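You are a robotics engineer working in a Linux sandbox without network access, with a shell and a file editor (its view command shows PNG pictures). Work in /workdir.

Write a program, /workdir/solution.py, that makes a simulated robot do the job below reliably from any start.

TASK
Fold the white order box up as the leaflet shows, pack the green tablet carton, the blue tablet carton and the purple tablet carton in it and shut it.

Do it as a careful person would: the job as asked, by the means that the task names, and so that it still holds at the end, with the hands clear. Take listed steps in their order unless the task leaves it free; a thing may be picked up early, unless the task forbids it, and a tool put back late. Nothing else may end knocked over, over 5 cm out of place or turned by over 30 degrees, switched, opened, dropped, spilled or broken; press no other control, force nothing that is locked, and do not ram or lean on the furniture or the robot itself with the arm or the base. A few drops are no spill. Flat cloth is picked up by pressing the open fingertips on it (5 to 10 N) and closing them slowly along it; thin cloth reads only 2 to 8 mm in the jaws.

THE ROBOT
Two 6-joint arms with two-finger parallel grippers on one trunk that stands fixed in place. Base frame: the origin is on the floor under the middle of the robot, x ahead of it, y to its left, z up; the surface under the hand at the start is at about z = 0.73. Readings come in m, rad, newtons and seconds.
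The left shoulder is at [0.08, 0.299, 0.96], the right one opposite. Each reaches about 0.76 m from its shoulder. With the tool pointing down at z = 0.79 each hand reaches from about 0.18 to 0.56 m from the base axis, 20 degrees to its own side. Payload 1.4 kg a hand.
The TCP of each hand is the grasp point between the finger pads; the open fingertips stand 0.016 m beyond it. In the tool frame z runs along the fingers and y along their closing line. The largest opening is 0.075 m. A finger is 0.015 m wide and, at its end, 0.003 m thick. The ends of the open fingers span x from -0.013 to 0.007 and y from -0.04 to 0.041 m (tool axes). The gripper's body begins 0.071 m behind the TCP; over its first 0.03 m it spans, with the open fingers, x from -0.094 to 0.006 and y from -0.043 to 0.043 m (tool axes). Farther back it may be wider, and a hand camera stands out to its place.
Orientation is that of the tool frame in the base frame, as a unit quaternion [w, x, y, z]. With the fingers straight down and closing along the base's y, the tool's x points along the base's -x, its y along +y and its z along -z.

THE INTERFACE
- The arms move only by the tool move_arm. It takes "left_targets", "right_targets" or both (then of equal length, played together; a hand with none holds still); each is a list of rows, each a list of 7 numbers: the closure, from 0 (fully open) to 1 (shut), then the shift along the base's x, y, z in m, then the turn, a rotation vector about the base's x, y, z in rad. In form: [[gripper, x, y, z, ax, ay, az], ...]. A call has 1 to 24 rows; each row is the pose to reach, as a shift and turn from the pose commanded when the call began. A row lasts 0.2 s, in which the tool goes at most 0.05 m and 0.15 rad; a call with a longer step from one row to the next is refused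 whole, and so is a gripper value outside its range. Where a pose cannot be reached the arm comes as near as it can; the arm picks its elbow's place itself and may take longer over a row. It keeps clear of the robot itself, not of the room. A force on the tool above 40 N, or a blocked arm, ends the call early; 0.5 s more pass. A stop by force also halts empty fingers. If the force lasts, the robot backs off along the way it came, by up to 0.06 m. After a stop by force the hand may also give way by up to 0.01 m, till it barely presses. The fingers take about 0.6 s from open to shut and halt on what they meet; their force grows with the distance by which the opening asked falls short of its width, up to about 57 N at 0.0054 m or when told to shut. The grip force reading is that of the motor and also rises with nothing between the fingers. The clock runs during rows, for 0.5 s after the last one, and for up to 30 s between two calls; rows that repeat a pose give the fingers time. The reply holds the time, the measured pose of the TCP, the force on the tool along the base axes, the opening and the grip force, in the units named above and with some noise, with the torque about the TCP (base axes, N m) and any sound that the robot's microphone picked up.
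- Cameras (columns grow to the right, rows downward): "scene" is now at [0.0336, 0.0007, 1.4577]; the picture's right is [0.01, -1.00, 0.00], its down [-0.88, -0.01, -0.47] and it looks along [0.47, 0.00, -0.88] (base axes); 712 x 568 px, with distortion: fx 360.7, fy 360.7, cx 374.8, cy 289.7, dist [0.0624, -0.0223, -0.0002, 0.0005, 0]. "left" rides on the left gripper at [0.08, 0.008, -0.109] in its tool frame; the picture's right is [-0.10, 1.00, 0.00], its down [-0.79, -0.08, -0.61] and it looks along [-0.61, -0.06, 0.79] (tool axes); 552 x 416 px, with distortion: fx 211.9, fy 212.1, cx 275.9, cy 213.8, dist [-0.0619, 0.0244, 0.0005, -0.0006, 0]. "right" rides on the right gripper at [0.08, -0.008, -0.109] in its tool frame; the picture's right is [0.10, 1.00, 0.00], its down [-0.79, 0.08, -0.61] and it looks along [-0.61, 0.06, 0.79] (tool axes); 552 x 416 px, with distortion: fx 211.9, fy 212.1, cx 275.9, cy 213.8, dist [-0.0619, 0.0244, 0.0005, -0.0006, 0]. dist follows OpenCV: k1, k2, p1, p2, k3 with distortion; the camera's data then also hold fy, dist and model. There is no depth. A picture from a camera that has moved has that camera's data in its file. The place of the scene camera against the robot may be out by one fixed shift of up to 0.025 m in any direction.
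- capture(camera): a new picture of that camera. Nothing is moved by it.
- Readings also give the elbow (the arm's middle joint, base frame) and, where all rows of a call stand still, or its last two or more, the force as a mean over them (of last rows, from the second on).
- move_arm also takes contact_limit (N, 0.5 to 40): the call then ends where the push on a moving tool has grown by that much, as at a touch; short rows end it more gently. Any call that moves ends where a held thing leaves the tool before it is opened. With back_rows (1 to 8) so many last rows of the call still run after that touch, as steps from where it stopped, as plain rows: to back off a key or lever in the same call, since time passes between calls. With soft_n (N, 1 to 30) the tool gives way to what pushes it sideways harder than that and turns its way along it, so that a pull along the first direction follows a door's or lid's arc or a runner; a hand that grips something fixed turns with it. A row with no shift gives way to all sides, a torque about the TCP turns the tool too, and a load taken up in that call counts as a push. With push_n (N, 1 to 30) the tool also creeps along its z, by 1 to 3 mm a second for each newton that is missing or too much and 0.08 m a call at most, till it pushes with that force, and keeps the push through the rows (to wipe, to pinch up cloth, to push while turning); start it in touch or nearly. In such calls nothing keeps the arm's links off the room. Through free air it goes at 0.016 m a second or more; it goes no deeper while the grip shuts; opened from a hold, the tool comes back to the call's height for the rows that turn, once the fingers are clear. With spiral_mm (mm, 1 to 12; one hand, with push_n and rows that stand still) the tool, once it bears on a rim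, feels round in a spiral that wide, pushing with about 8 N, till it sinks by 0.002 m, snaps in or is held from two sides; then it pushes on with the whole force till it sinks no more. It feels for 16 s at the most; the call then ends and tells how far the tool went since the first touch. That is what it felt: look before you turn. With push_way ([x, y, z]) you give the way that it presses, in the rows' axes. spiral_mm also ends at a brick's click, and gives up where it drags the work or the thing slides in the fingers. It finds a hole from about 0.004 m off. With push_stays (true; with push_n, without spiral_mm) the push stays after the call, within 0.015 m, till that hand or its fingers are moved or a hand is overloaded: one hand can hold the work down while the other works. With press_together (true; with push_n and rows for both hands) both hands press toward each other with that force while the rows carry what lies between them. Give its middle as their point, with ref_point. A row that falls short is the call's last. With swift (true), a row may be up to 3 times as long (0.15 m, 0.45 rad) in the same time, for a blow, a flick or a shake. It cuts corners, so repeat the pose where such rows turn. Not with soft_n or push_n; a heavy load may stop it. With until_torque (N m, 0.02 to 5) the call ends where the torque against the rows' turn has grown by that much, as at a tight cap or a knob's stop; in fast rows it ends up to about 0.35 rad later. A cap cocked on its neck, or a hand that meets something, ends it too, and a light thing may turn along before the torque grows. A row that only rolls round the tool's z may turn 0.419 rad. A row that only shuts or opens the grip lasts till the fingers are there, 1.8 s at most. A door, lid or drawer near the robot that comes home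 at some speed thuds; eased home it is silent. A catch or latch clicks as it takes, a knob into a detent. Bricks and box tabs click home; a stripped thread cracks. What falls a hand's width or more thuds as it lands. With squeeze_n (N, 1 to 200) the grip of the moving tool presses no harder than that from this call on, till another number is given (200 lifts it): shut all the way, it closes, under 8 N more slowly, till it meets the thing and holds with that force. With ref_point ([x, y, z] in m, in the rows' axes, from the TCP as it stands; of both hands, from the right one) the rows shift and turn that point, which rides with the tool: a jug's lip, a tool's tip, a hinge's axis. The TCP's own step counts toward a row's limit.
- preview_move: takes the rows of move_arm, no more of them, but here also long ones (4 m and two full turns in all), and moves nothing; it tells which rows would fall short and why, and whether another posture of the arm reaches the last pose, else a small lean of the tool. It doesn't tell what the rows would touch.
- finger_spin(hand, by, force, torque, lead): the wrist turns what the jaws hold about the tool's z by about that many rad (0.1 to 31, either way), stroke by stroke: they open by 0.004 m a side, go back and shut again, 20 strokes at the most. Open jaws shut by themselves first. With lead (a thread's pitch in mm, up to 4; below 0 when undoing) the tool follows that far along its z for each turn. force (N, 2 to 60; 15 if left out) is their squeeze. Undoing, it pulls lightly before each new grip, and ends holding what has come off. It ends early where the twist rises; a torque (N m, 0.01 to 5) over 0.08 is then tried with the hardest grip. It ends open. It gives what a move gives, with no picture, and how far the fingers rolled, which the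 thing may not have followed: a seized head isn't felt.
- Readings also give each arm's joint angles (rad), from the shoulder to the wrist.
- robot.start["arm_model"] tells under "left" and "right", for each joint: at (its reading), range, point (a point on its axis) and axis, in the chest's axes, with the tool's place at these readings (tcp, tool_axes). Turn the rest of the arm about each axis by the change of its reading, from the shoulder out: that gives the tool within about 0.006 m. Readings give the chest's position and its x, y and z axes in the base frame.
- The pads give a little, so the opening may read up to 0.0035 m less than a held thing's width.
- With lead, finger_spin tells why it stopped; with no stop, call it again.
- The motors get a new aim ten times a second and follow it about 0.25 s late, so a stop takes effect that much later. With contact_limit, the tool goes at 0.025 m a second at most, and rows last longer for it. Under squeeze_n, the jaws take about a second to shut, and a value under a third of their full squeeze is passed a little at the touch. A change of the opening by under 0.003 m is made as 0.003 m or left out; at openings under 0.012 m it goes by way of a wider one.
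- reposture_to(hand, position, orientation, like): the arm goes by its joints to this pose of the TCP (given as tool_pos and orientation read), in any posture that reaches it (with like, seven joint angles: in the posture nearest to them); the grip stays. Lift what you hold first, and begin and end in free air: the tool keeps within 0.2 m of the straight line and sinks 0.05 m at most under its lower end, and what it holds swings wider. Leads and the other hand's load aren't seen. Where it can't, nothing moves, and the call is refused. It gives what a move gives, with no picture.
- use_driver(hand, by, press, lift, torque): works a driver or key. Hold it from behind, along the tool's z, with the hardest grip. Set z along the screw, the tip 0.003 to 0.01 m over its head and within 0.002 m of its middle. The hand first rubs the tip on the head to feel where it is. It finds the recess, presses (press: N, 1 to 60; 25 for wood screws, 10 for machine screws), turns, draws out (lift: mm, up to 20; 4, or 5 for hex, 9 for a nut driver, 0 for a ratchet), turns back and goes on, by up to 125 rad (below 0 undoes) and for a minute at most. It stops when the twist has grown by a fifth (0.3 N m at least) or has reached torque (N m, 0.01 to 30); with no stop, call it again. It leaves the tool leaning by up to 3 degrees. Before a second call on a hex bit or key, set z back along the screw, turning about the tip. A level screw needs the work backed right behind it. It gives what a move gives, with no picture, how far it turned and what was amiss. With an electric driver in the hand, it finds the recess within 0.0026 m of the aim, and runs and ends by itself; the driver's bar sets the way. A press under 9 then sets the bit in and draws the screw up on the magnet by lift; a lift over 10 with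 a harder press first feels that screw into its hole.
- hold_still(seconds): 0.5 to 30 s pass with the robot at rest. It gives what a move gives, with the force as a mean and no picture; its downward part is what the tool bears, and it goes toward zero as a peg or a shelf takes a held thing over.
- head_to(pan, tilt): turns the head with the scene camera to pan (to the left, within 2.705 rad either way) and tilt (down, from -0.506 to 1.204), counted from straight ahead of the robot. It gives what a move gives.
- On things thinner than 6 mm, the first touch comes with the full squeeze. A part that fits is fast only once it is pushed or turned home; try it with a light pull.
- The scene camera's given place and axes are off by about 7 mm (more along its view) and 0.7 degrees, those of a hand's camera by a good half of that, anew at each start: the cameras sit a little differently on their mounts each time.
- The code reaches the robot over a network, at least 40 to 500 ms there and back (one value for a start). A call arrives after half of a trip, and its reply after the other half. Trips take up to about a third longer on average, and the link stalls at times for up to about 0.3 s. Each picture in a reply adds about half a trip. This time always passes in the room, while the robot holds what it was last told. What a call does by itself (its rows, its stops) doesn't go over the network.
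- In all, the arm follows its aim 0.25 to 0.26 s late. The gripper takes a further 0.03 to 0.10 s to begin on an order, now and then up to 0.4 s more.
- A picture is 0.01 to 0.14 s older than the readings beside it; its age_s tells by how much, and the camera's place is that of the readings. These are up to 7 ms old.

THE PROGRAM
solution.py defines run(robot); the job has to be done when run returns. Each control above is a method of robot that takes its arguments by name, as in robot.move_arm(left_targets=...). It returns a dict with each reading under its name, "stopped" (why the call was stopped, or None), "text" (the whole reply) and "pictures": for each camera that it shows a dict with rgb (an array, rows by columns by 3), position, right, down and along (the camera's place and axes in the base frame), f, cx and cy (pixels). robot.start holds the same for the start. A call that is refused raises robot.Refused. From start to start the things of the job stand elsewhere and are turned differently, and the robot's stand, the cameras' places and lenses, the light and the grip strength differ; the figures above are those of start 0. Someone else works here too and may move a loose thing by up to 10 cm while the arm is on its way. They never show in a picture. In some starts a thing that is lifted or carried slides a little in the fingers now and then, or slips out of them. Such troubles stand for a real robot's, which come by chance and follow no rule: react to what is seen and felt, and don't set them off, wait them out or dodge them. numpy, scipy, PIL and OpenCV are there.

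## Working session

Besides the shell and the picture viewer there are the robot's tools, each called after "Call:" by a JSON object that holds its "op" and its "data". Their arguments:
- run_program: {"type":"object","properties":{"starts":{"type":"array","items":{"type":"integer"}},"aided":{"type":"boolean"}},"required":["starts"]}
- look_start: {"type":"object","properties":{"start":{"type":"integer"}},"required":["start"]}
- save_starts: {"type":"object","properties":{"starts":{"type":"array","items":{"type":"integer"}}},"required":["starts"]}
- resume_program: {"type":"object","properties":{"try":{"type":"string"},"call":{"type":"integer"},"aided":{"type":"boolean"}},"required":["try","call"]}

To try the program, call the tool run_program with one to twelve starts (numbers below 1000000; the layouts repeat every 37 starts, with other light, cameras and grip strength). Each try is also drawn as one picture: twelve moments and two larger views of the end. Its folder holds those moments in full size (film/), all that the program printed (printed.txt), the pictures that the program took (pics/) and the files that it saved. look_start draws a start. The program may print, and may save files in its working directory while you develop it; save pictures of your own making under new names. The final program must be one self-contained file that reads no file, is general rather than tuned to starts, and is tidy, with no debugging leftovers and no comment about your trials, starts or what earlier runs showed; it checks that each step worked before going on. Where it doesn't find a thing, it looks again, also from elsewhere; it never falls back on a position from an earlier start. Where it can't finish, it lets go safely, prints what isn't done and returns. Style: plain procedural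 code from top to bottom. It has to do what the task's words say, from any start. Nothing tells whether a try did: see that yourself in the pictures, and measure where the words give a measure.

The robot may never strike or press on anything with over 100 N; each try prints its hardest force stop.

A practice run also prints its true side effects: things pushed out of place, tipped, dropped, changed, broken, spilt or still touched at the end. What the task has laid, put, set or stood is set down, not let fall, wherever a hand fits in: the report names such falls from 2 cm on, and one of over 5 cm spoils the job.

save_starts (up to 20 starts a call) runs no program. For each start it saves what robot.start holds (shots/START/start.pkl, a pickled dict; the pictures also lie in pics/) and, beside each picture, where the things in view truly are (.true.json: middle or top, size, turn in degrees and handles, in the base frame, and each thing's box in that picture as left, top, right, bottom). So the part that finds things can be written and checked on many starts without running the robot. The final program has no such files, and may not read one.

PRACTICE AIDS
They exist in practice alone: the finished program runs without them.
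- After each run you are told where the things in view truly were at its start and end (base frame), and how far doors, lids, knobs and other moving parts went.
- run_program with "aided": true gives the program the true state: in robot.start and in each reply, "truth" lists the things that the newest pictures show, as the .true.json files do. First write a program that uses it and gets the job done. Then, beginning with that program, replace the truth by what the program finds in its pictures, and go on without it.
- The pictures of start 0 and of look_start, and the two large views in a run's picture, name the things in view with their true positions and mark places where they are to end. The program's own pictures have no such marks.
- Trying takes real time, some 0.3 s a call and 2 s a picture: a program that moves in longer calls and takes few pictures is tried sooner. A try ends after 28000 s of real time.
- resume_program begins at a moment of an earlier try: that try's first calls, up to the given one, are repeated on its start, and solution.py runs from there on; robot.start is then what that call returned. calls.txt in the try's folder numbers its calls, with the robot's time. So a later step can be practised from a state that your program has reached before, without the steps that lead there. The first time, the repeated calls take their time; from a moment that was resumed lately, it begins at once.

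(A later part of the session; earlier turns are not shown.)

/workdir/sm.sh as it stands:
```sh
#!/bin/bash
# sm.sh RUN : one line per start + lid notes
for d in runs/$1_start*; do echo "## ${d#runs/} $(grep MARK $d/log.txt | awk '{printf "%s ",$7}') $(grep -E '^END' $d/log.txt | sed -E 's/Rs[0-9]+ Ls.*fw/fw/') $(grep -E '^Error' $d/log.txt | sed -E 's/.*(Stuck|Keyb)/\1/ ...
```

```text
truly, at the end (base frame, m): white order box middle [0.385, 0.092, 0.731], turned 7.0 degrees; green tablet carton middle [0.387, 0.093, 0.741], turned -83.0 degrees; white order box inside top [0.384, 0.094, 0.733], turned 7.0 degrees; blue tablet carton middle [0.436, 0.103, 0.741], turned -83.0 degrees; purple tablet carton middle [0.341, 0.086, 0.741], turned -83.0 degrees; grooved post middle [0.443, -0.53, 0.794], turned -90.0 degrees; grooved post middle [0.443, -0.474, 0.794], turned -90.0 degrees; grooved post middle [0.443, -0.586, 0.794], turned -90.0 degrees; peg board middle [0.443, -0.53, 0.744], turned -90.0 degrees
truly, parts that move: white order box inner wall turns from 90 (shut) to 0 (open) degrees: 0 at the start, -1.3 to 110.5 on the way, 95.9 at the end; white order box wall top turns from 90 (shut) to 0 (open) degrees: -0 at the start, -0 to 97.8 on the way, 84.1 at the end; white order box front wall turns from 90 (shut) to 0 (open) degrees: -0 at the start, -0.3 to 90.1 on the way, 89.4 at the end; white order box left back ear turns from 90 (shut) to 0 (open) degrees: 0 at the start, -21.2 to 172 on the way, 91.2 at the end; white order box left side turns from 90 (shut) to 0 (open) degrees: 0 at the start, -0.1 to 143.5 on the way, 89.8 at the end; white order box right front ear turns from 90 (shut) to 0 (open) degrees: -0 at the start, -25 to 167.6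 on the way, 89.5 at the end; white order box left front ear turns from 90 (shut) to 0 (open) degrees: -0 at the start, -21.2 to 172 on the way, 89.5 at the end; white order box left lid wing turns from 90 (shut) to 0 (open) degrees: 0 at the start, 0 to 161 on the way, 88.6 at the end

start 167: the program ran to its end; ended at 1267 s after 694 calls; force stops 0; side effects: none; picture: runs/086_start167/film.png
truly, at the start (base frame, m): white order box middle [0.448, -0.062, 0.731], turned 109.0 degrees; green tablet carton middle [0.465, 0.147, 0.738], turned -99.0 degrees; white order box inside top [0.446, -0.062, 0.733], turned 109.0 degrees; blue tablet carton middle [0.281, 0.147, 0.738], turned -48.0 degrees; purple tablet carton middle [0.275, -0.293, 0.738], turned 58.0 degrees; white order box lid middle [0.307, -0.11, 0.731], turned to -0.0 degrees (shut 90.0, open 0.0); white order box right side middle [0.413, 0.04, 0.731], turned to 0.0 degrees (shut 90.0, open 0.0); white order box lid flap middle [0.243, -0.132, 0.731], turned to 0.0 degrees (shut 90.0, open 0.0); white order box left lid wing middle [0.336, -0.203, 0.731], turned to 0.0 degrees (shut 90.0, open 0.0); white order box back wall middle [0.375, -0.087, 0.731], turned to -0.0 degrees (shut 90.0, open 0.0); white order box right back ear middle [0.341, 0.014, 0.731], turned to 0.0 degrees (shut 90.0, open 0.0); white order box right front ear middle [0.488, 0.065, 0.731], turned to -0.0 degrees (shut 90.0, open 0.0); white order box right lid wing middle [0.273, -0.02, 0.731], turned to 0.0 degrees (shut 90.0, open 0.0); white order box left back ear middle [0.411, -0.188, 0.731], turned to 0.0 degrees (shut 90.0, open 0.0); white order box left side middle [0.483, -0.163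, 0.731], turned to 0.0 degrees (shut 90.0, open 0.0); white order box front wall middle [0.521, -0.037, 0.731], turned to -0.0 degrees (shut 90.0, open 0.0)
truly, at the end (base frame, m): white order box middle [0.383, -0.037, 0.731], turned 170.0 degrees; green tablet carton middle [0.38, -0.044, 0.741], turned -102.0 degrees; white order box inside top [0.382, -0.038, 0.733], turned 170.0 degrees; blue tablet carton middle [0.331, -0.037, 0.741], turned 79.0 degrees; purple tablet carton middle [0.43, -0.053, 0.741], turned 79.0 degrees; grooved post middle [0.343, -0.536, 0.794], turned -90.0 degrees; grooved post middle [0.343, -0.48, 0.794], turned -90.0 degrees; grooved post middle [0.343, -0.424, 0.794], turned -90.0 degrees; peg board middle [0.343, -0.48, 0.744], turned -90.0 degrees; battery middle [0.453, -0.535, 0.755], turned -90.0 degrees; battery middle [0.453, -0.473, 0.755], turned -90.0 degrees
truly, parts that move: white order box lid turns from 90 (shut) to 0 (open) degrees: -0 at the start, -2.4 to 93.7 on the way, 93.5 at the end; white order box right side turns from 90 (shut) to 0 (open) degrees: 0 at the start, 0 to 145.6 on the way, 89.7 at the end; white order box lid flap turns from 90 (shut) to 0 (open) degrees: 0 at the start, 0 to 112.3 on the way, 84.8 at the end; white order box left lid wing turns from 90 (shut) to 0 (open) degrees: 0 at the start, 0 to 165.7 on the way, 91.8 at the end; white order box back wall turns from 90 (shut) to 0 (open) degrees: -0 at the start, -0.5 to 90.8 on the way, 86.9 at the end; white order box right back ear turns from 90 (shut) to 0 (open) degrees: 0 at the start, -27 to 172 on the way, 93.5 at the end; white order box right front ear turns from 90 (shut) to 0 (open) degrees: -0 at the start, -27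 to 172 on the way, 89.5 at the end; white order box right lid wing turns from 90 (shut) to 0 (open) degrees: 0 at the start, 0 to 169.3 on the way, 90 at the end

start 168: the program ran to its end; ended at 1409 s after 801 calls; force stops 0; side effects: none; picture: runs/086_start168/film.png
truly, at the start (base frame, m): white order box middle [0.464, 0.116, 0.731], turned -59.0 degrees; green tablet carton middle [0.42, 0.323, 0.738], turned -42.0 degrees; white order box inside top [0.466, 0.117, 0.733], turned -59.0 degrees; blue tablet carton middle [0.719, 0.342, 0.738], turned 117.0 degrees; purple tablet carton middle [0.468, -0.102, 0.738], turned 124.0 degrees; white order box left front ear middle [0.341, 0.167, 0.731], turned to -0.0 degrees (shut 90.0, open 0.0); white order box left side middle [0.409, 0.208, 0.731], turned to 0.0 degrees (shut 90.0, open 0.0); white order box left back ear middle [0.474, 0.247, 0.731], turned to 0.0 degrees (shut 90.0, open 0.0); white order box inner wall middle [0.358, 0.052, 0.731], turned to -0.0 degrees (shut 90.0, open 0.0); white order box front wall middle [0.398, 0.076, 0.731], turned to -0.0 degrees (shut 90.0, open 0.0); white order box wall top middle [0.378, 0.064, 0.731], turned to -0.0 degrees (shut 90.0, open 0.0); white order box right front ear middle [0.452, -0.016, 0.731], turned to -0.0 degrees (shut 90.0, open 0.0); white order box back wall middle [0.53, 0.156, 0.731], turned to -0.0 degrees (shut 90.0, open 0.0); white order box left lid wing middle [0.544, 0.278, 0.731], turned to 0.0 degrees (shut 90.0, open 0.0); white order box lid middle [0.592, 0.194, 0.731], turned to -0.0 degrees (shut 90.0, open 0.0); white order box right side middle [0.52, 0.025, 0.731], turned to 0.0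 degrees (shut 90.0, open 0.0)
truly, at the end (base frame, m): white order box middle [0.411, 0.092, 0.731], turned 4.0 degrees; green tablet carton middle [0.41, 0.097, 0.741], turned 92.0 degrees; white order box inside top [0.411, 0.093, 0.733], turned 4.0 degrees; blue tablet carton middle [0.359, 0.093, 0.741], turned 94.0 degrees; purple tablet carton middle [0.459, 0.1, 0.741], turned -87.0 degrees
truly, parts that move: white order box left front ear turns from 90 (shut) to 0 (open) degrees: -0 at the start, -27.9 to 164.8 on the way, 89.5 at the end; white order box left side turns from 90 (shut) to 0 (open) degrees: 0 at the start, 0 to 146.2 on the way, 89.7 at the end; white order box left back ear turns from 90 (shut) to 0 (open) degrees: 0 at the start, -27.9 to 172 on the way, 90.2 at the end; white order box inner wall turns from 90 (shut) to 0 (open) degrees: -0 at the start, -1.8 to 111 on the way, 92.4 at the end; white order box front wall turns from 90 (shut) to 0 (open) degrees: -0 at the start, -0.2 to 90.2 on the way, 89.3 at the end; white order box wall top turns from 90 (shut) to 0 (open) degrees: -0 at the start, -0 to 100.4 on the way, 87.8 at the end; white order box right front ear turns from 90 (shut) to 0 (open) degrees: -0 at the start, -24.8 to 172 on the way, 89.5 at the end; white order box back wall turns from 90 (shut) to 0 (open) degrees: -0 at the start, -0.3 to 90.7 on the way, 87 at the end

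start 169: the program ran to its end; ended at 1465 s after 730 calls; force stops 0; side effects: none; picture: runs/086_start169/film.png
truly, at the start (base frame, m): white order box middle [0.461, -0.092, 0.731], turned -115.0 degrees; green tablet carton middle [0.355, 0.124, 0.738], turned 163.0 degrees; white order box inside top [0.462, -0.093, 0.733], turned -115.0 degrees; blue tablet carton middle [0.621, 0.14, 0.738], turned 153.0 degrees; purple tablet carton middle [0.482, -0.347, 0.738], turned 0.0 degrees; white order box right front ear middle [0.345, -0.157, 0.731], turned to -0.0 degrees (shut 90.0, open 0.0); white order box right side middle [0.416, -0.19, 0.731], turned to 0.0 degrees (shut 90.0, open 0.0); white order box right back ear middle [0.486, -0.221, 0.731], turned to 0.0 degrees (shut 90.0, open 0.0); white order box inner wall middle [0.348, -0.04, 0.731], turned to 0.0 degrees (shut 90.0, open 0.0); white order box front wall middle [0.391, -0.06, 0.731], turned to -0.0 degrees (shut 90.0, open 0.0); white order box wall top middle [0.369, -0.05, 0.731], turned to -0.0 degrees (shut 90.0, open 0.0); white order box left front ear middle [0.434, 0.038, 0.731], turned to -0.0 degrees (shut 90.0, open 0.0); white order box back wall middle [0.531, -0.124, 0.731], turned to -0.0 degrees (shut 90.0, open 0.0); grooved post middle [0.443, -0.474, 0.794], turned -90.0 degrees; white order box right lid wing middle [0.559, -0.243, 0.731], turned to 0.0 degrees (shut 90.0, open 0.0); white order box left side middle [0.506, 0.005, 0.731], turned to 0.0 degrees (shut 90.0, open 0.0)
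truly, at the end (base frame, m): white order box middle [0.385, 0.086, 0.731], turned 10.0 degrees; green tablet carton middle [0.385, 0.091, 0.741], turned -81.0 degrees; white order box inside top [0.385, 0.088, 0.733], turned 10.0 degrees; blue tablet carton middle [0.436, 0.103, 0.741], turned 99.0 degrees; purple tablet carton middle [0.333, 0.085, 0.741], turned -82.0 degrees; grooved post middle [0.443, -0.53, 0.794], turned -90.0 degrees; grooved post middle [0.443, -0.474, 0.794], turned -90.0 degrees; grooved post middle [0.443, -0.586, 0.794], turned -90.0 degrees; peg board middle [0.443, -0.53, 0.744], turned -90.0 degrees
truly, parts that move: white order box right front ear turns from 90 (shut) to 0 (open) degrees: -0 at the start, -27.9 to 172 on the way, 89.5 at the end; white order box right side turns from 90 (shut) to 0 (open) degrees: 0 at the start, 0 to 146.1 on the way, 89.7 at the end; white order box right back ear turns from 90 (shut) to 0 (open) degrees: 0 at the start, -27.9 to 172 on the way, 93.4 at the end; white order box inner wall turns from 90 (shut) to 0 (open) degrees: 0 at the start, -1.4 to 109.3 on the way, 88.5 at the end; white order box front wall turns from 90 (shut) to 0 (open) degrees: -0 at the start, -0.3 to 89.9 on the way, 89.3 at the end; white order box wall top turns from 90 (shut) to 0 (open) degrees: -0 at the start, -0 to 100.3 on the way, 90.9 at the end; white order box left front ear turns from 90 (shut) to 0 (open) degrees: -0 at the start, -22.7 to 170 on the way, 89.5 at the end; white order box back wall turns from 90 (shut) to 0 (open) degrees: -0 at the start, -0.4 to 90.8 on the way, 87 at the end

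start 170: the program ran to its end; ended at 1222 s after 691 calls; force stops 0; side effects: none; picture: runs/086_start170/film.png
truly, at the start (base frame, m): white order box middle [0.382, -0.039, 0.731], turned -112.0 degrees; green tablet carton middle [0.273, 0.157, 0.738], turned 73.0 degrees; white order box inside top [0.383, -0.039, 0.733], turned -112.0 degrees; blue tablet carton middle [0.565, 0.172, 0.738], turned 173.0 degrees; purple tablet carton middle [0.349, -0.284, 0.738], turned -91.0 degrees; white order box right side middle [0.342, -0.138, 0.731], turned to 0.0 degrees (shut 90.0, open 0.0); white order box right back ear middle [0.414, -0.166, 0.731], turned to 0.0 degrees (shut 90.0, open 0.0); white order box right front ear middle [0.269, -0.109, 0.731], turned to -0.0 degrees (shut 90.0, open 0.0); white order box left front ear middle [0.348, 0.09, 0.731], turned to -0.0 degrees (shut 90.0, open 0.0); white order box back wall middle [0.454, -0.067, 0.731], turned to -0.0 degrees (shut 90.0, open 0.0); white order box right lid wing middle [0.487, -0.184, 0.731], turned to 0.0 degrees (shut 90.0, open 0.0); white order box front wall middle [0.31, -0.01, 0.731], turned to -0.0 degrees (shut 90.0, open 0.0); white order box left side middle [0.421, 0.061, 0.731], turned to 0.0 degrees (shut 90.0, open 0.0); white order box inner wall middle [0.266, 0.007, 0.731], turned to 0.0 degrees (shut 90.0, open 0.0); white order box wall top middle [0.288, -0.002, 0.731], turned to -0.0 degrees (shut 90.0, open 0.0); white order box lid middle [0.521, -0.094, 0.731], turned to -0.0 degrees (shut 90.0, open 0.0)
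truly, at the end (base frame, m): white order box middle [0.363, -0.042, 0.731], turned 177.0 degrees; green tablet carton middle [0.362, -0.049, 0.741], turned 86.0 degrees; white order box inside top [0.363, -0.044, 0.733], turned 177.0 degrees; blue tablet carton middle [0.415, -0.046, 0.741], turned 86.0 degrees; purple tablet carton middle [0.313, -0.041, 0.741], turned -95.0 degrees; grooved post middle [0.393, -0.53, 0.794], turned -90.0 degrees; grooved post middle [0.393, -0.474, 0.794], turned -90.0 degrees; grooved post middle [0.393, -0.586, 0.794], turned -90.0 degrees; peg board middle [0.393, -0.53, 0.744], turned -90.0 degrees; battery middle [0.503, -0.523, 0.755], turned -90.0 degrees
truly, parts that move: white order box right side turns from 90 (shut) to 0 (open) degrees: 0 at the start, 0 to 144.3 on the way, 90.7 at the end; white order box right back ear turns from 90 (shut) to 0 (open) degrees: 0 at the start, -23.5 to 172 on the way, 90.2 at the end; white order box right front ear turns from 90 (shut) to 0 (open) degrees: -0 at the start, -23.5 to 172 on the way, 89.5 at the end; white order box left front ear turns from 90 (shut) to 0 (open) degrees: -0 at the start, -23.9 to 172 on the way, 89.5 at the end; white order box back wall turns from 90 (shut) to 0 (open) degrees: -0 at the start, -0.5 to 90.7 on the way, 87 at the end; white order box right lid wing turns from 90 (shut) to 0 (open) degrees: 0 at the start, 0 to 160.1 on the way, 88.8 at the end; white order box front wall turns from 90 (shut) to 0 (open) degrees: -0 at the start, -0.2 to 90.8 on the way, 89.4 at the end; white order box left side turns from 90 (shut) to 0 (open) degrees: 0 at the start, 0 to 144.5 on the way, 89.8 at the end

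start 171: the program ran to its end; ended at 1273 s after 692 calls; force stops 0; side effects: none; picture: runs/086_start171/film.png
truly, at the start (base frame, m): white order box middle [0.432, -0.127, 0.731], turned 145.0 degrees; green tablet carton middle [0.383, 0.116, 0.738], turned 140.0 degrees; white order box inside top [0.431, -0.129, 0.733], turned 145.0 degrees; blue tablet carton middle [0.665, -0.071, 0.738], turned 174.0 degrees; purple tablet carton middle [0.489, -0.418, 0.738], turned -158.0 degrees; white order box right side middle [0.344, -0.066, 0.731], turned to 0.0 degrees (shut 90.0, open 0.0); white order box right front ear middle [0.39, -0.001, 0.731], turned to -0.0 degrees (shut 90.0, open 0.0); white order box right back ear middle [0.3, -0.128, 0.731], turned to 0.0 degrees (shut 90.0, open 0.0); white order box lid middle [0.346, -0.249, 0.731], turned to -0.0 degrees (shut 90.0, open 0.0); white order box right lid wing middle [0.265, -0.196, 0.731], turned to 0.0 degrees (shut 90.0, open 0.0); white order box lid flap middle [0.307, -0.305, 0.731], turned to 0.0 degrees (shut 90.0, open 0.0); white order box back wall middle [0.387, -0.19, 0.731], turned to -0.0 degrees (shut 90.0, open 0.0); white order box left lid wing middle [0.423, -0.307, 0.731], turned to 0.0 degrees (shut 90.0, open 0.0); white order box front wall middle [0.476, -0.064, 0.731], turned to -0.0 degrees (shut 90.0, open 0.0); white order box left back ear middle [0.475, -0.251, 0.731], turned to 0.0 degrees (shut 90.0, open 0.0); white order box wall top middle [0.49, -0.045, 0.731], turned to -0.0 degrees (shut 90.0, open 0.0)
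truly, at the end (base frame, m): white order box middle [0.366, -0.053, 0.731], turned 177.0 degrees; green tablet carton middle [0.367, -0.058, 0.741], turned 85.0 degrees; white order box inside top [0.366, -0.055, 0.733], turned 177.0 degrees; blue tablet carton middle [0.315, -0.055, 0.741], turned -93.0 degrees; purple tablet carton middle [0.415, -0.066, 0.741], turned -93.0 degrees; grooved post middle [0.443, -0.524, 0.794], turned -90.0 degrees; grooved post middle [0.443, -0.58, 0.794], turned -90.0 degrees; grooved post middle [0.443, -0.636, 0.794], turned -90.0 degrees; peg board middle [0.443, -0.58, 0.744], turned -90.0 degrees
truly, parts that move: white order box right side turns from 90 (shut) to 0 (open) degrees: 0 at the start, 0 to 147.6 on the way, 89.9 at the end; white order box right front ear turns from 90 (shut) to 0 (open) degrees: -0 at the start, -33 to 172 on the way, 89.5 at the end; white order box right back ear turns from 90 (shut) to 0 (open) degrees: 0 at the start, -32.9 to 172 on the way, 90.3 at the end; white order box lid turns from 90 (shut) to 0 (open) degrees: -0 at the start, -1.6 to 96.5 on the way, 95.9 at the end; white order box right lid wing turns from 90 (shut) to 0 (open) degrees: 0 at the start, 0 to 170.1 on the way, 90 at the end; white order box lid flap turns from 90 (shut) to 0 (open) degrees: 0 at the start, 0 to 114.8 on the way, 81.8 at the end; white order box back wall turns from 90 (shut) to 0 (open) degrees: -0 at the start, -0.5 to 90.7 on the way, 87.1 at the end; white order box left lid wing turns from 90 (shut) to 0 (open) degrees: 0 at the start, 0 to 169.2 on the way, 94.5 at the end
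```

```bash
cd /workdir && mkdir -p old/v086 && cp c?.py dev.py old/v086/ && cat fin.py && wc -l c?.py dev.py && ./sm.sh 086 | cut -c1-220 | head -60
```

```text
import glob,re,py_compile,sys
parts=[''.join(l for l in open(f) if not l.rstrip().endswith('#dev')).strip('\n') for f in sorted(glob.glob('c[0-9].py'))]
s='\n\n\n'.join(parts)+'\n'
out=sys.argv[1] if len(sys.argv)>1 else 'solution.py'
open(out,'w').write(s); py_compile.compile(out,doraise=True); print(out,s.count('\n'),'lines; longest',max(map(len,s.split('\n'))))
assert 'note(' not in s and 'truth' not in s and 'S.quality' not in s and 'dbg' not in s
   315 c1.py
   385 c2.py
   158 c3.py
   416 c4.py
   530 c5.py
   307 c6.py
    66 dev.py
  2177 total
## 086_start160 48 183 329 488 542 645 840 1024 1164  END 1164.2 fw89 wt85 iw95 bw87 lid94 Rw93 Lw90 fl84 
## 086_start161 50 309 515 700 780 903 1091 1239 1384  END 1383.6 fw89 wt85 iw94 bw87 lid95 Rw94 Lw91 fl84 
## 086_start162 48 149 311 454 565 805 1028 1266 1391  END 1391.3 fw89 wt91 iw88 bw87 lid94 Rw90 Lw90 fl85 
## 086_start163 45 113 250 376 480 578 748 930 1066  END 1066.3 fw89 wt86 iw94 bw87 lid94 Rw90 Lw96 fl84 
## 086_start164 49 168 335 498 611 715 933 1112 1252  END 1252.4 fw89 wt81 iw99 bw87 lid94 Rw90 Lw95 fl84 
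## 086_start165 51 164 344 526 628 741 923 1106 1257  END 1257.1 fw89 wt84 iw97 bw88 lid95 Rw95 Lw90 fl82 
## 086_start166 49 121 261 422 540 663 852 1074 1220  END 1220.4 fw89 wt84 iw96 bw87 lid94 Rw93 Lw89 fl85 
## 086_start167 49 168 350 519 599 718 921 1126 1266  END 1266.1 fw89 wt85 iw95 bw87 lid94 Rw90 Lw92 fl85 
## 086_start168 50 192 391 570 676 780 1012 1275 1408  END 1408.3 fw89 wt88 iw92 bw87 lid94 Rw92 Lw88 fl84 
## 086_start169 53 132 345 605 724 844 1056 1294 1465  END 1464.6 fw89 wt91 iw88 bw87 lid94 Rw97 Lw89 fl85 
## 086_start170 50 160 339 522 603 716 880 1077 1222  END 1221.7 fw89 wt85 iw95 bw87 lid94 Rw89 Lw95 fl84 
## 086_start171 49 134 312 473 606 705 918 1128 1272  END 1272.5 fw89 wt89 iw92 bw87 lid96 Rw90 Lw94 fl82 
```

```bash
cd /workdir && cat c1.py
```

```text
"""Fold the white order box, pack the three tablet cartons in it and shut it."""
import re
from contextlib import suppress
from types import SimpleNamespace

import cv2
import numpy as np
from scipy import ndimage, sparse
from scipy.sparse.csgraph import dijkstra
from scipy.spatial.transform import Rotation

S = SimpleNamespace()          # everything that the program knows at the moment
HANDS = ('left', 'right')
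TABLE = 0.73
UP = np.array([0, 0, 1.0])


class Stuck(Exception):
    """The job can't go on; the text says what isn't done."""


class Halted(Exception):
    """A move ended before its last waypoint."""


class Moved(Exception):
    """A thing isn't where it was, so the plan has to be made anew."""


def sind(a):
    return np.sin(np.radians(a))


def cosd(a):
    return np.cos(np.radians(a))


def dot(a, b):
    return (a * b).sum(-1)


def turn(vector):
    return Rotation.from_rotvec(vector).as_matrix()


def turn_vector(R):
    return Rotation.from_matrix(R).as_rotvec()


def about(axis, degrees):
    return turn(np.multiply.outer(np.radians(degrees), axis))


def wrap(degrees):
    return (degrees + 180) % 360 - 180


def other(hand):
    return HANDS[1 - HANDS.index(hand)]


# ---------------------------------------------------------------- the arms

SHOULDER = {'left': np.array([0.06, 0.3, 0.96]), 'right': np.array([0.06, -0.3, 0.96])}
UPPER_ARM, FOREARM, ELBOW_BEND, HAND_LINK = 0.264, np.hypot(0.06, 0.245), np.arctan2(0.06, 0.245), 0.074
WRIST = np.array([0.044, 0, 0.1662])       # from the wrist to the TCP, tool axes
TIP = np.array([0, 0, 0.016])
DOWN = np.diag([-1.0, 1, -1])
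JOINT_LOW = np.array([-2.5, -1.536, 0.3, -1.536, -1.536, -2.06])
JOINT_HIGH = np.array([2.5, 2.06, 3.05, 1.536, 1.536, 2.06])
JOINT_STIFFNESS = np.array([80, 80, 80, 10, 10, 10.0])
# How far each joint usually stays behind its command through sag, and through friction.
USUAL_LAG = np.r_[np.zeros(6), 0.004, 0.016, 0.01, 0.018, 0.018, 0.016]
FARTHEST_LEAD = 0.095                      # an arm that stays farther behind its command counts as blocked
OPEN = 75.0                                # jaw openings are in mm


def joints_for(hand, p, R):
    """The six joint angles that put the TCP at p, R (any number of poses at once)."""
    z = R[..., 2]
    wrist = p - R @ WRIST - SHOULDER[hand]
    swing = np.arctan2(wrist[..., 1], wrist[..., 0])
    out = np.stack([np.cos(swing), np.sin(swing), 0 * swing], -1)
    pitch = np.arctan2(dot(z, out), z[..., 2]) % (2 * np.pi)
    axis = np.cos(pitch)[..., None] * out - np.sin(pitch)[..., None] * UP
    far = dot(wrist, out) - 0.02 - HAND_LINK * np.sin(pitch)
    high = wrist[..., 2] - HAND_LINK * np.cos(pitch)
    bend = np.arccos(np.clip((far ** 2 + high ** 2 - UPPER_ARM ** 2 - FOREARM ** 2) / (2 * UPPER_ARM * FOREARM), -1, 1))
    lift = np.arctan2(far, high) - np.arctan2(FOREARM * np.sin(bend), UPPER_ARM + FOREARM * np.cos(bend))
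    elbow = bend + ELBOW_BEND
    sideways = -np.arcsin(np.clip(dot(z, np.cross(UP, out)), -1, 1))
    roll = np.arctan2(dot(R[..., 0], np.cross(z, axis)), dot(R[..., 0], axis))
    return np.stack([swing, lift, elbow, pitch - lift - elbow, sideways, roll], -1)


def pose_for(hand, q):
    """The TCP's position, axes and Jacobian at the joint angles q."""
    q = np.moveaxis(q, -1, 0)[..., None]
    out = np.concatenate([np.cos(q[0]), np.sin(q[0]), 0 * q[0]], -1)
    side = np.cross(UP, out)
    pitch = q[1] + q[2] + q[3]
    upper, fore, link, axis = (np.sin(a) * out + np.cos(a) * UP
                               for a in (q[1], q[1] + q[2] - ELBOW_BEND, pitch, pitch + np.pi / 2))
    z = np.cos(q[4]) * link - np.sin(q[4]) * side
    x = np.cos(q[5]) * axis + np.sin(q[5]) * np.cross(z, axis)
    R = np.stack([x, np.cross(z, x), z], -1)
    points = SHOULDER[hand] + np.cumsum([0 * out, 0.02 * out, UPPER_ARM * upper, FOREARM * fore, HAND_LINK * link, 0 * out], 0)
    p = points[5] + R @ WRIST
    axes = np.array([UP + 0 * out, side, side, side, axis, z])
    return p, R, np.moveaxis(np.concatenate([np.cross(axes, p - points), axes], -1), 0, -1)


def give(hand, q, load):
    """How far the soft joints yield when the tool pushes with the load (force and torque)."""
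    return (load[..., None] * pose_for(hand, q)[2]).sum(-2) / JOINT_STIFFNESS


def joint_margin(q):
    return np.minimum((q - JOINT_LOW) * [1, 1, 0.25, 1, 1, 1], JOINT_HIGH - q).min(-1)


def spheres(hand, p, R, jaws=OPEN):
    """Centres and radii of spheres that cover the fingers (the first six), the hand and the forearm."""
    y = jaws / 2000
    own = [(x, s * (y + dy), z, r) for x, dy, z, r in
           ((-0.001, 0.002, 0.009, 0.008), (-0.012, 0.005, -0.015, 0.016), (-0.028, 0.004, -0.05, 0.028)) for s in (1, -1)]
    own += [(x, s * 0.02, -0.09, 0.032) for x in (-0.068, -0.02) for s in (1, -1)]
    own = np.array(own + [(-0.044, 0, -0.125, 0.036), (-0.044, 0, -0.166, 0.04), (0.085, 0, -0.118, 0.032), (0.035, 0, -0.115, 0.022)])
    centres = p[..., None, :] + np.einsum('...ij,kj->...ki', R, own[:, :3])
    q = joints_for(hand, p, R)
    out = np.stack([np.cos(q[..., 0]), np.sin(q[..., 0]), 0 * q[..., 0]], -1)
    pitch = q[..., 1:4].sum(-1)
    link, axis, fore = (np.sin(a)[..., None] * out + np.cos(a)[..., None] * UP
                        for a in (pitch, pitch + np.pi / 2, q[..., 1] + q[..., 2] - ELBOW_BEND))
    wrist = centres[..., 11, :]
    arm = [wrist - 0.04 * axis] + [wrist - HAND_LINK * link - back * fore for back in (0, 0.06, 0.12, 0.18)]
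    return np.concatenate([centres, np.stack(arm, -2)], -2), np.r_[own[:, 3], 0.038, 0.042, 0.04, 0.04, 0.04]


def gap(first, second):
    (a, ra), (b, rb) = first, second
    return (np.linalg.norm(a[..., :, None, :] - b[..., None, :, :], axis=-1) - ra[:, None] - rb).min((-1, -2))


def read_pose(hand):
    R = Rotation.from_quat(np.roll(S.reply[hand + '_orientation'], -1)).as_matrix()
    return np.array(S.reply[hand + '_tool_pos']), R


def read_joints(hand):
    return joints_for(hand, *read_pose(hand))


def joint_error(hand):
    """How far the joints truly are from their readings, as far as the pictures have told."""
    return S.mean[ARM[hand]].reshape(2, 6).sum(0)


# For all the errors of the joints, the TCP is read right at a middling pose, but for a little droop.
TRIM = pose_for('left', joints_for('left', np.array([0.38, 0.3, 0.82]), DOWN))[2][:3]


def trim(hand):
    return TRIM @ S.mean[ARM[hand]][:6] + 0.0015 * UP


def true_pose(hand, q):
    """The TCP's position, axes and Jacobian when the joints read q."""
    p, R, J = pose_for(hand, q + joint_error(hand))
    return p - trim(hand), R, J


def pose(hand):
    return true_pose(hand, read_joints(hand))[:2]


def opening(hand):
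    return S.reply[hand + '_grip_width'] * 1000


def waypoint(point, R, jaws, force=(0, 0, 0), at=TIP):
    """The tool's point `at` is to be at `point` and to push with `force` there."""
    lever = R @ at
    return SimpleNamespace(p=point - lever, R=R, jaws=jaws, load=np.r_[force, np.cross(lever, force)])


def changed(w, **new):
    return SimpleNamespace(**{**vars(w), **new})


def forget_aim(hand):
    S.last_q[hand] = read_joints(hand)
    p, R = pose(hand)
    S.aim[hand] = changed(S.aim[hand], p=p, R=R, load=np.zeros(6))


def steps_between(a, b, count):
    swing = turn_vector(b.R @ a.R.T)
    return [changed(b, p=a.p + (b.p - a.p) * k, R=turn(swing * k) @ a.R, load=a.load + (b.load - a.load) * k)
            for k in np.arange(1, count + 1) / count]


def step_count(a, b, step, swing, push=np.inf):
    load = np.linalg.norm((b.load - a.load) * [1, 1, 0.6, 10, 10, 10])
    return 1 + int(max(np.linalg.norm(b.p - a.p) / step, np.linalg.norm(turn_vector(b.R @ a.R.T)) / swing, load / push))


def lag(hand):
    """How far the joints stay behind their commands through sag and friction."""
    return S.lag[hand][:6] + S.lag[hand][6:] * S.heading[hand]


def guess_command(hand, guess, doubt=1):
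    """The robot has set the hand's commanded pose itself, to about the guess."""
    S.sent[hand], P = guess, S.lag_cov[hand]
    P[12:] = P[:, 12:] = 0
    P[12:, 12:] = np.diag(doubt * np.repeat([0.003, 0.02], 3)) ** 2
    forget_aim(hand)


def command_for(hand, w):
    """The pose to ask for so that the soft joints bring the tool to w and push as w says."""
    q = joints_for(hand, w.p + trim(hand), w.R) - joint_error(hand)
    S.heading[hand] = np.clip(S.heading[hand] + (q - S.last_q[hand]) / 0.001, -1, 1)
    S.last_q[hand] = q
    lead = give(hand, q, w.load)
    lead *= FARTHEST_LEAD / max(np.linalg.norm(pose_for(hand, q)[2][:3] @ lead), FARTHEST_LEAD)
    p, R = pose_for(hand, np.clip(q + lag(hand) + lead, JOINT_LOW + 0.005, JOINT_HIGH - 0.005))[:2]
    return changed(w, p=p, R=R, aim=w)


def learn_lag(hand, before):
    """After a free move: from how far the joints stayed behind, update their sag and friction, and the pose commanded."""
    q, heading, (p, R) = read_joints(hand), S.heading[hand], S.sent[hand]
    slid = (abs(heading) > 0.99) & (((q - before) * heading > 0.002) | ((S.last_q[hand] - q) * heading > 0))
    S.lag[hand] = 0.9 * S.lag[hand] + 0.1 * USUAL_LAG
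    kept = np.repeat([0.9, 0.9, 1], 6)
    P = S.lag_cov[hand] * np.outer(kept, kept) + np.diag(np.repeat([0.0015, 0.001, 0], 6)) ** 2
    joints_per_move = np.linalg.inv(pose_for(hand, q)[2])
    H = np.hstack([np.eye(6), np.diag(heading), -joints_per_move[:, :3], -joints_per_move[:, 3:] @ R])[slid]
    gain = P @ H.T @ np.linalg.inv(H @ P @ H.T + np.eye(len(H)) * 0.004 ** 2)
    change = gain @ np.clip(joints_for(hand, p, R) - q - lag(hand), -0.06, 0.06)[slid]
    S.lag[hand] = np.clip(S.lag[hand] + change[:12], USUAL_LAG * 0.3 - 0.01 * (USUAL_LAG == 0), USUAL_LAG + 0.012)
    S.sent[hand], S.lag_cov[hand] = (p + change[12:15], R @ turn(change[15:])), P - gain @ H @ P


def rows_for(hand, path, step, swing):
    """The poses to ask for on the way through the waypoints; each knows the waypoints that are still to come."""
    aim, rows = S.aim[hand], [changed(S.aim[hand], p=S.sent[hand][0], R=S.sent[hand][1])]
    for i, target in enumerate(path):
        for w in steps_between(aim, target, step_count(aim, target, step, swing, 4)):
            asked = changed(command_for(hand, w), to_come=path[i:])
            rows += steps_between(rows[-1], asked, step_count(rows[-1], asked, 0.048, 0.145))
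        aim = target
    return rows[1:]


def go(hand, *path, step=0.025, swing=0.1, free=False, **options):
    """Lead a hand through the waypoints; `free` says that it touches nothing and may fall short on the way."""
    before, rows, breaks = read_joints(hand), rows_for(hand, path, step, swing), 0
    while rows:
        call, (p, R) = rows[:24], S.sent[hand]
        targets = [np.r_[np.clip(1 - w.jaws / OPEN, 0, 1), w.p - p, turn_vector(w.R @ R.T)].tolist() for w in call]
        S.reply = S.robot.move_arm(**{hand + '_targets': targets}, **options)
        S.clicks += S.reply['text'].count('click')
        stop, short = S.reply['stopped'], re.search(r'out of reach.*?row (\d+).*?short by ([\d.]+) m', S.reply['text'])
        count = int(short[1]) if short else len(call)          # a row that falls short is the call's last
        last = call[count - 1]
        S.sent[hand], S.aim[hand] = (last.p, last.R), last.aim
        if stop:
            holding, breaks = S.aim[other(hand)], breaks + 1
            for each in HANDS:
                guess_command(each, read_pose(each), 1 if each == hand else 0.4)
            if 'left the tool' not in stop or last.jaws <= 0 or breaks > 3:
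                raise Halted(stop)
            # Card that only lay between the open jaws has slid on: both hands take up their work again.
            if holding.load.any():
                go(other(hand), holding)
            rows = rows_for(hand, rows[int(re.search(r'\d+', stop)[0]) - 1].to_come, step, swing)
        elif short and float(short[2]) > 0.002:
            guess_command(hand, pose_for(hand, read_joints(hand) + lag(hand))[:2], 1.5)
            breaks += 1
            if not free or breaks > 3:
                raise Halted('out of reach')
            rows = rows_for(hand, last.to_come[1:], step, swing)
        else:
            rows = rows[count:]
    if free and not breaks and read_joints(hand)[2] > 0.8 and np.linalg.norm(S.reply[hand + '_contact_force']) < 6.5:
        learn_lag(hand, before)


def wait(seconds=0.5):
    S.reply = S.robot.hold_still(seconds=seconds)
    S.clicks += S.reply['text'].count('click')


def settle(hand, tolerance=0.0015):
    """Take out what the joints' friction left of the last free move."""
    for _ in range(2):
        if np.linalg.norm(pose(hand)[0] - S.aim[hand].p) > tolerance:
            S.last_q[hand] = read_joints(hand)
            go(hand, S.aim[hand], free=True)


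def raised(w, height, **new):
    return changed(w, p=w.p + height * UP, load=np.zeros(6), **new)


def come_down(hand, *path):
    """A free move that ends close over something: the last stretch is slow, so that a touch is soft."""
    go(hand, *path[:-1], raised(path[-1], 0.016), free=True)
    settle(hand, 0.004)
    go(hand, path[-1], step=0.007, free=True)
```

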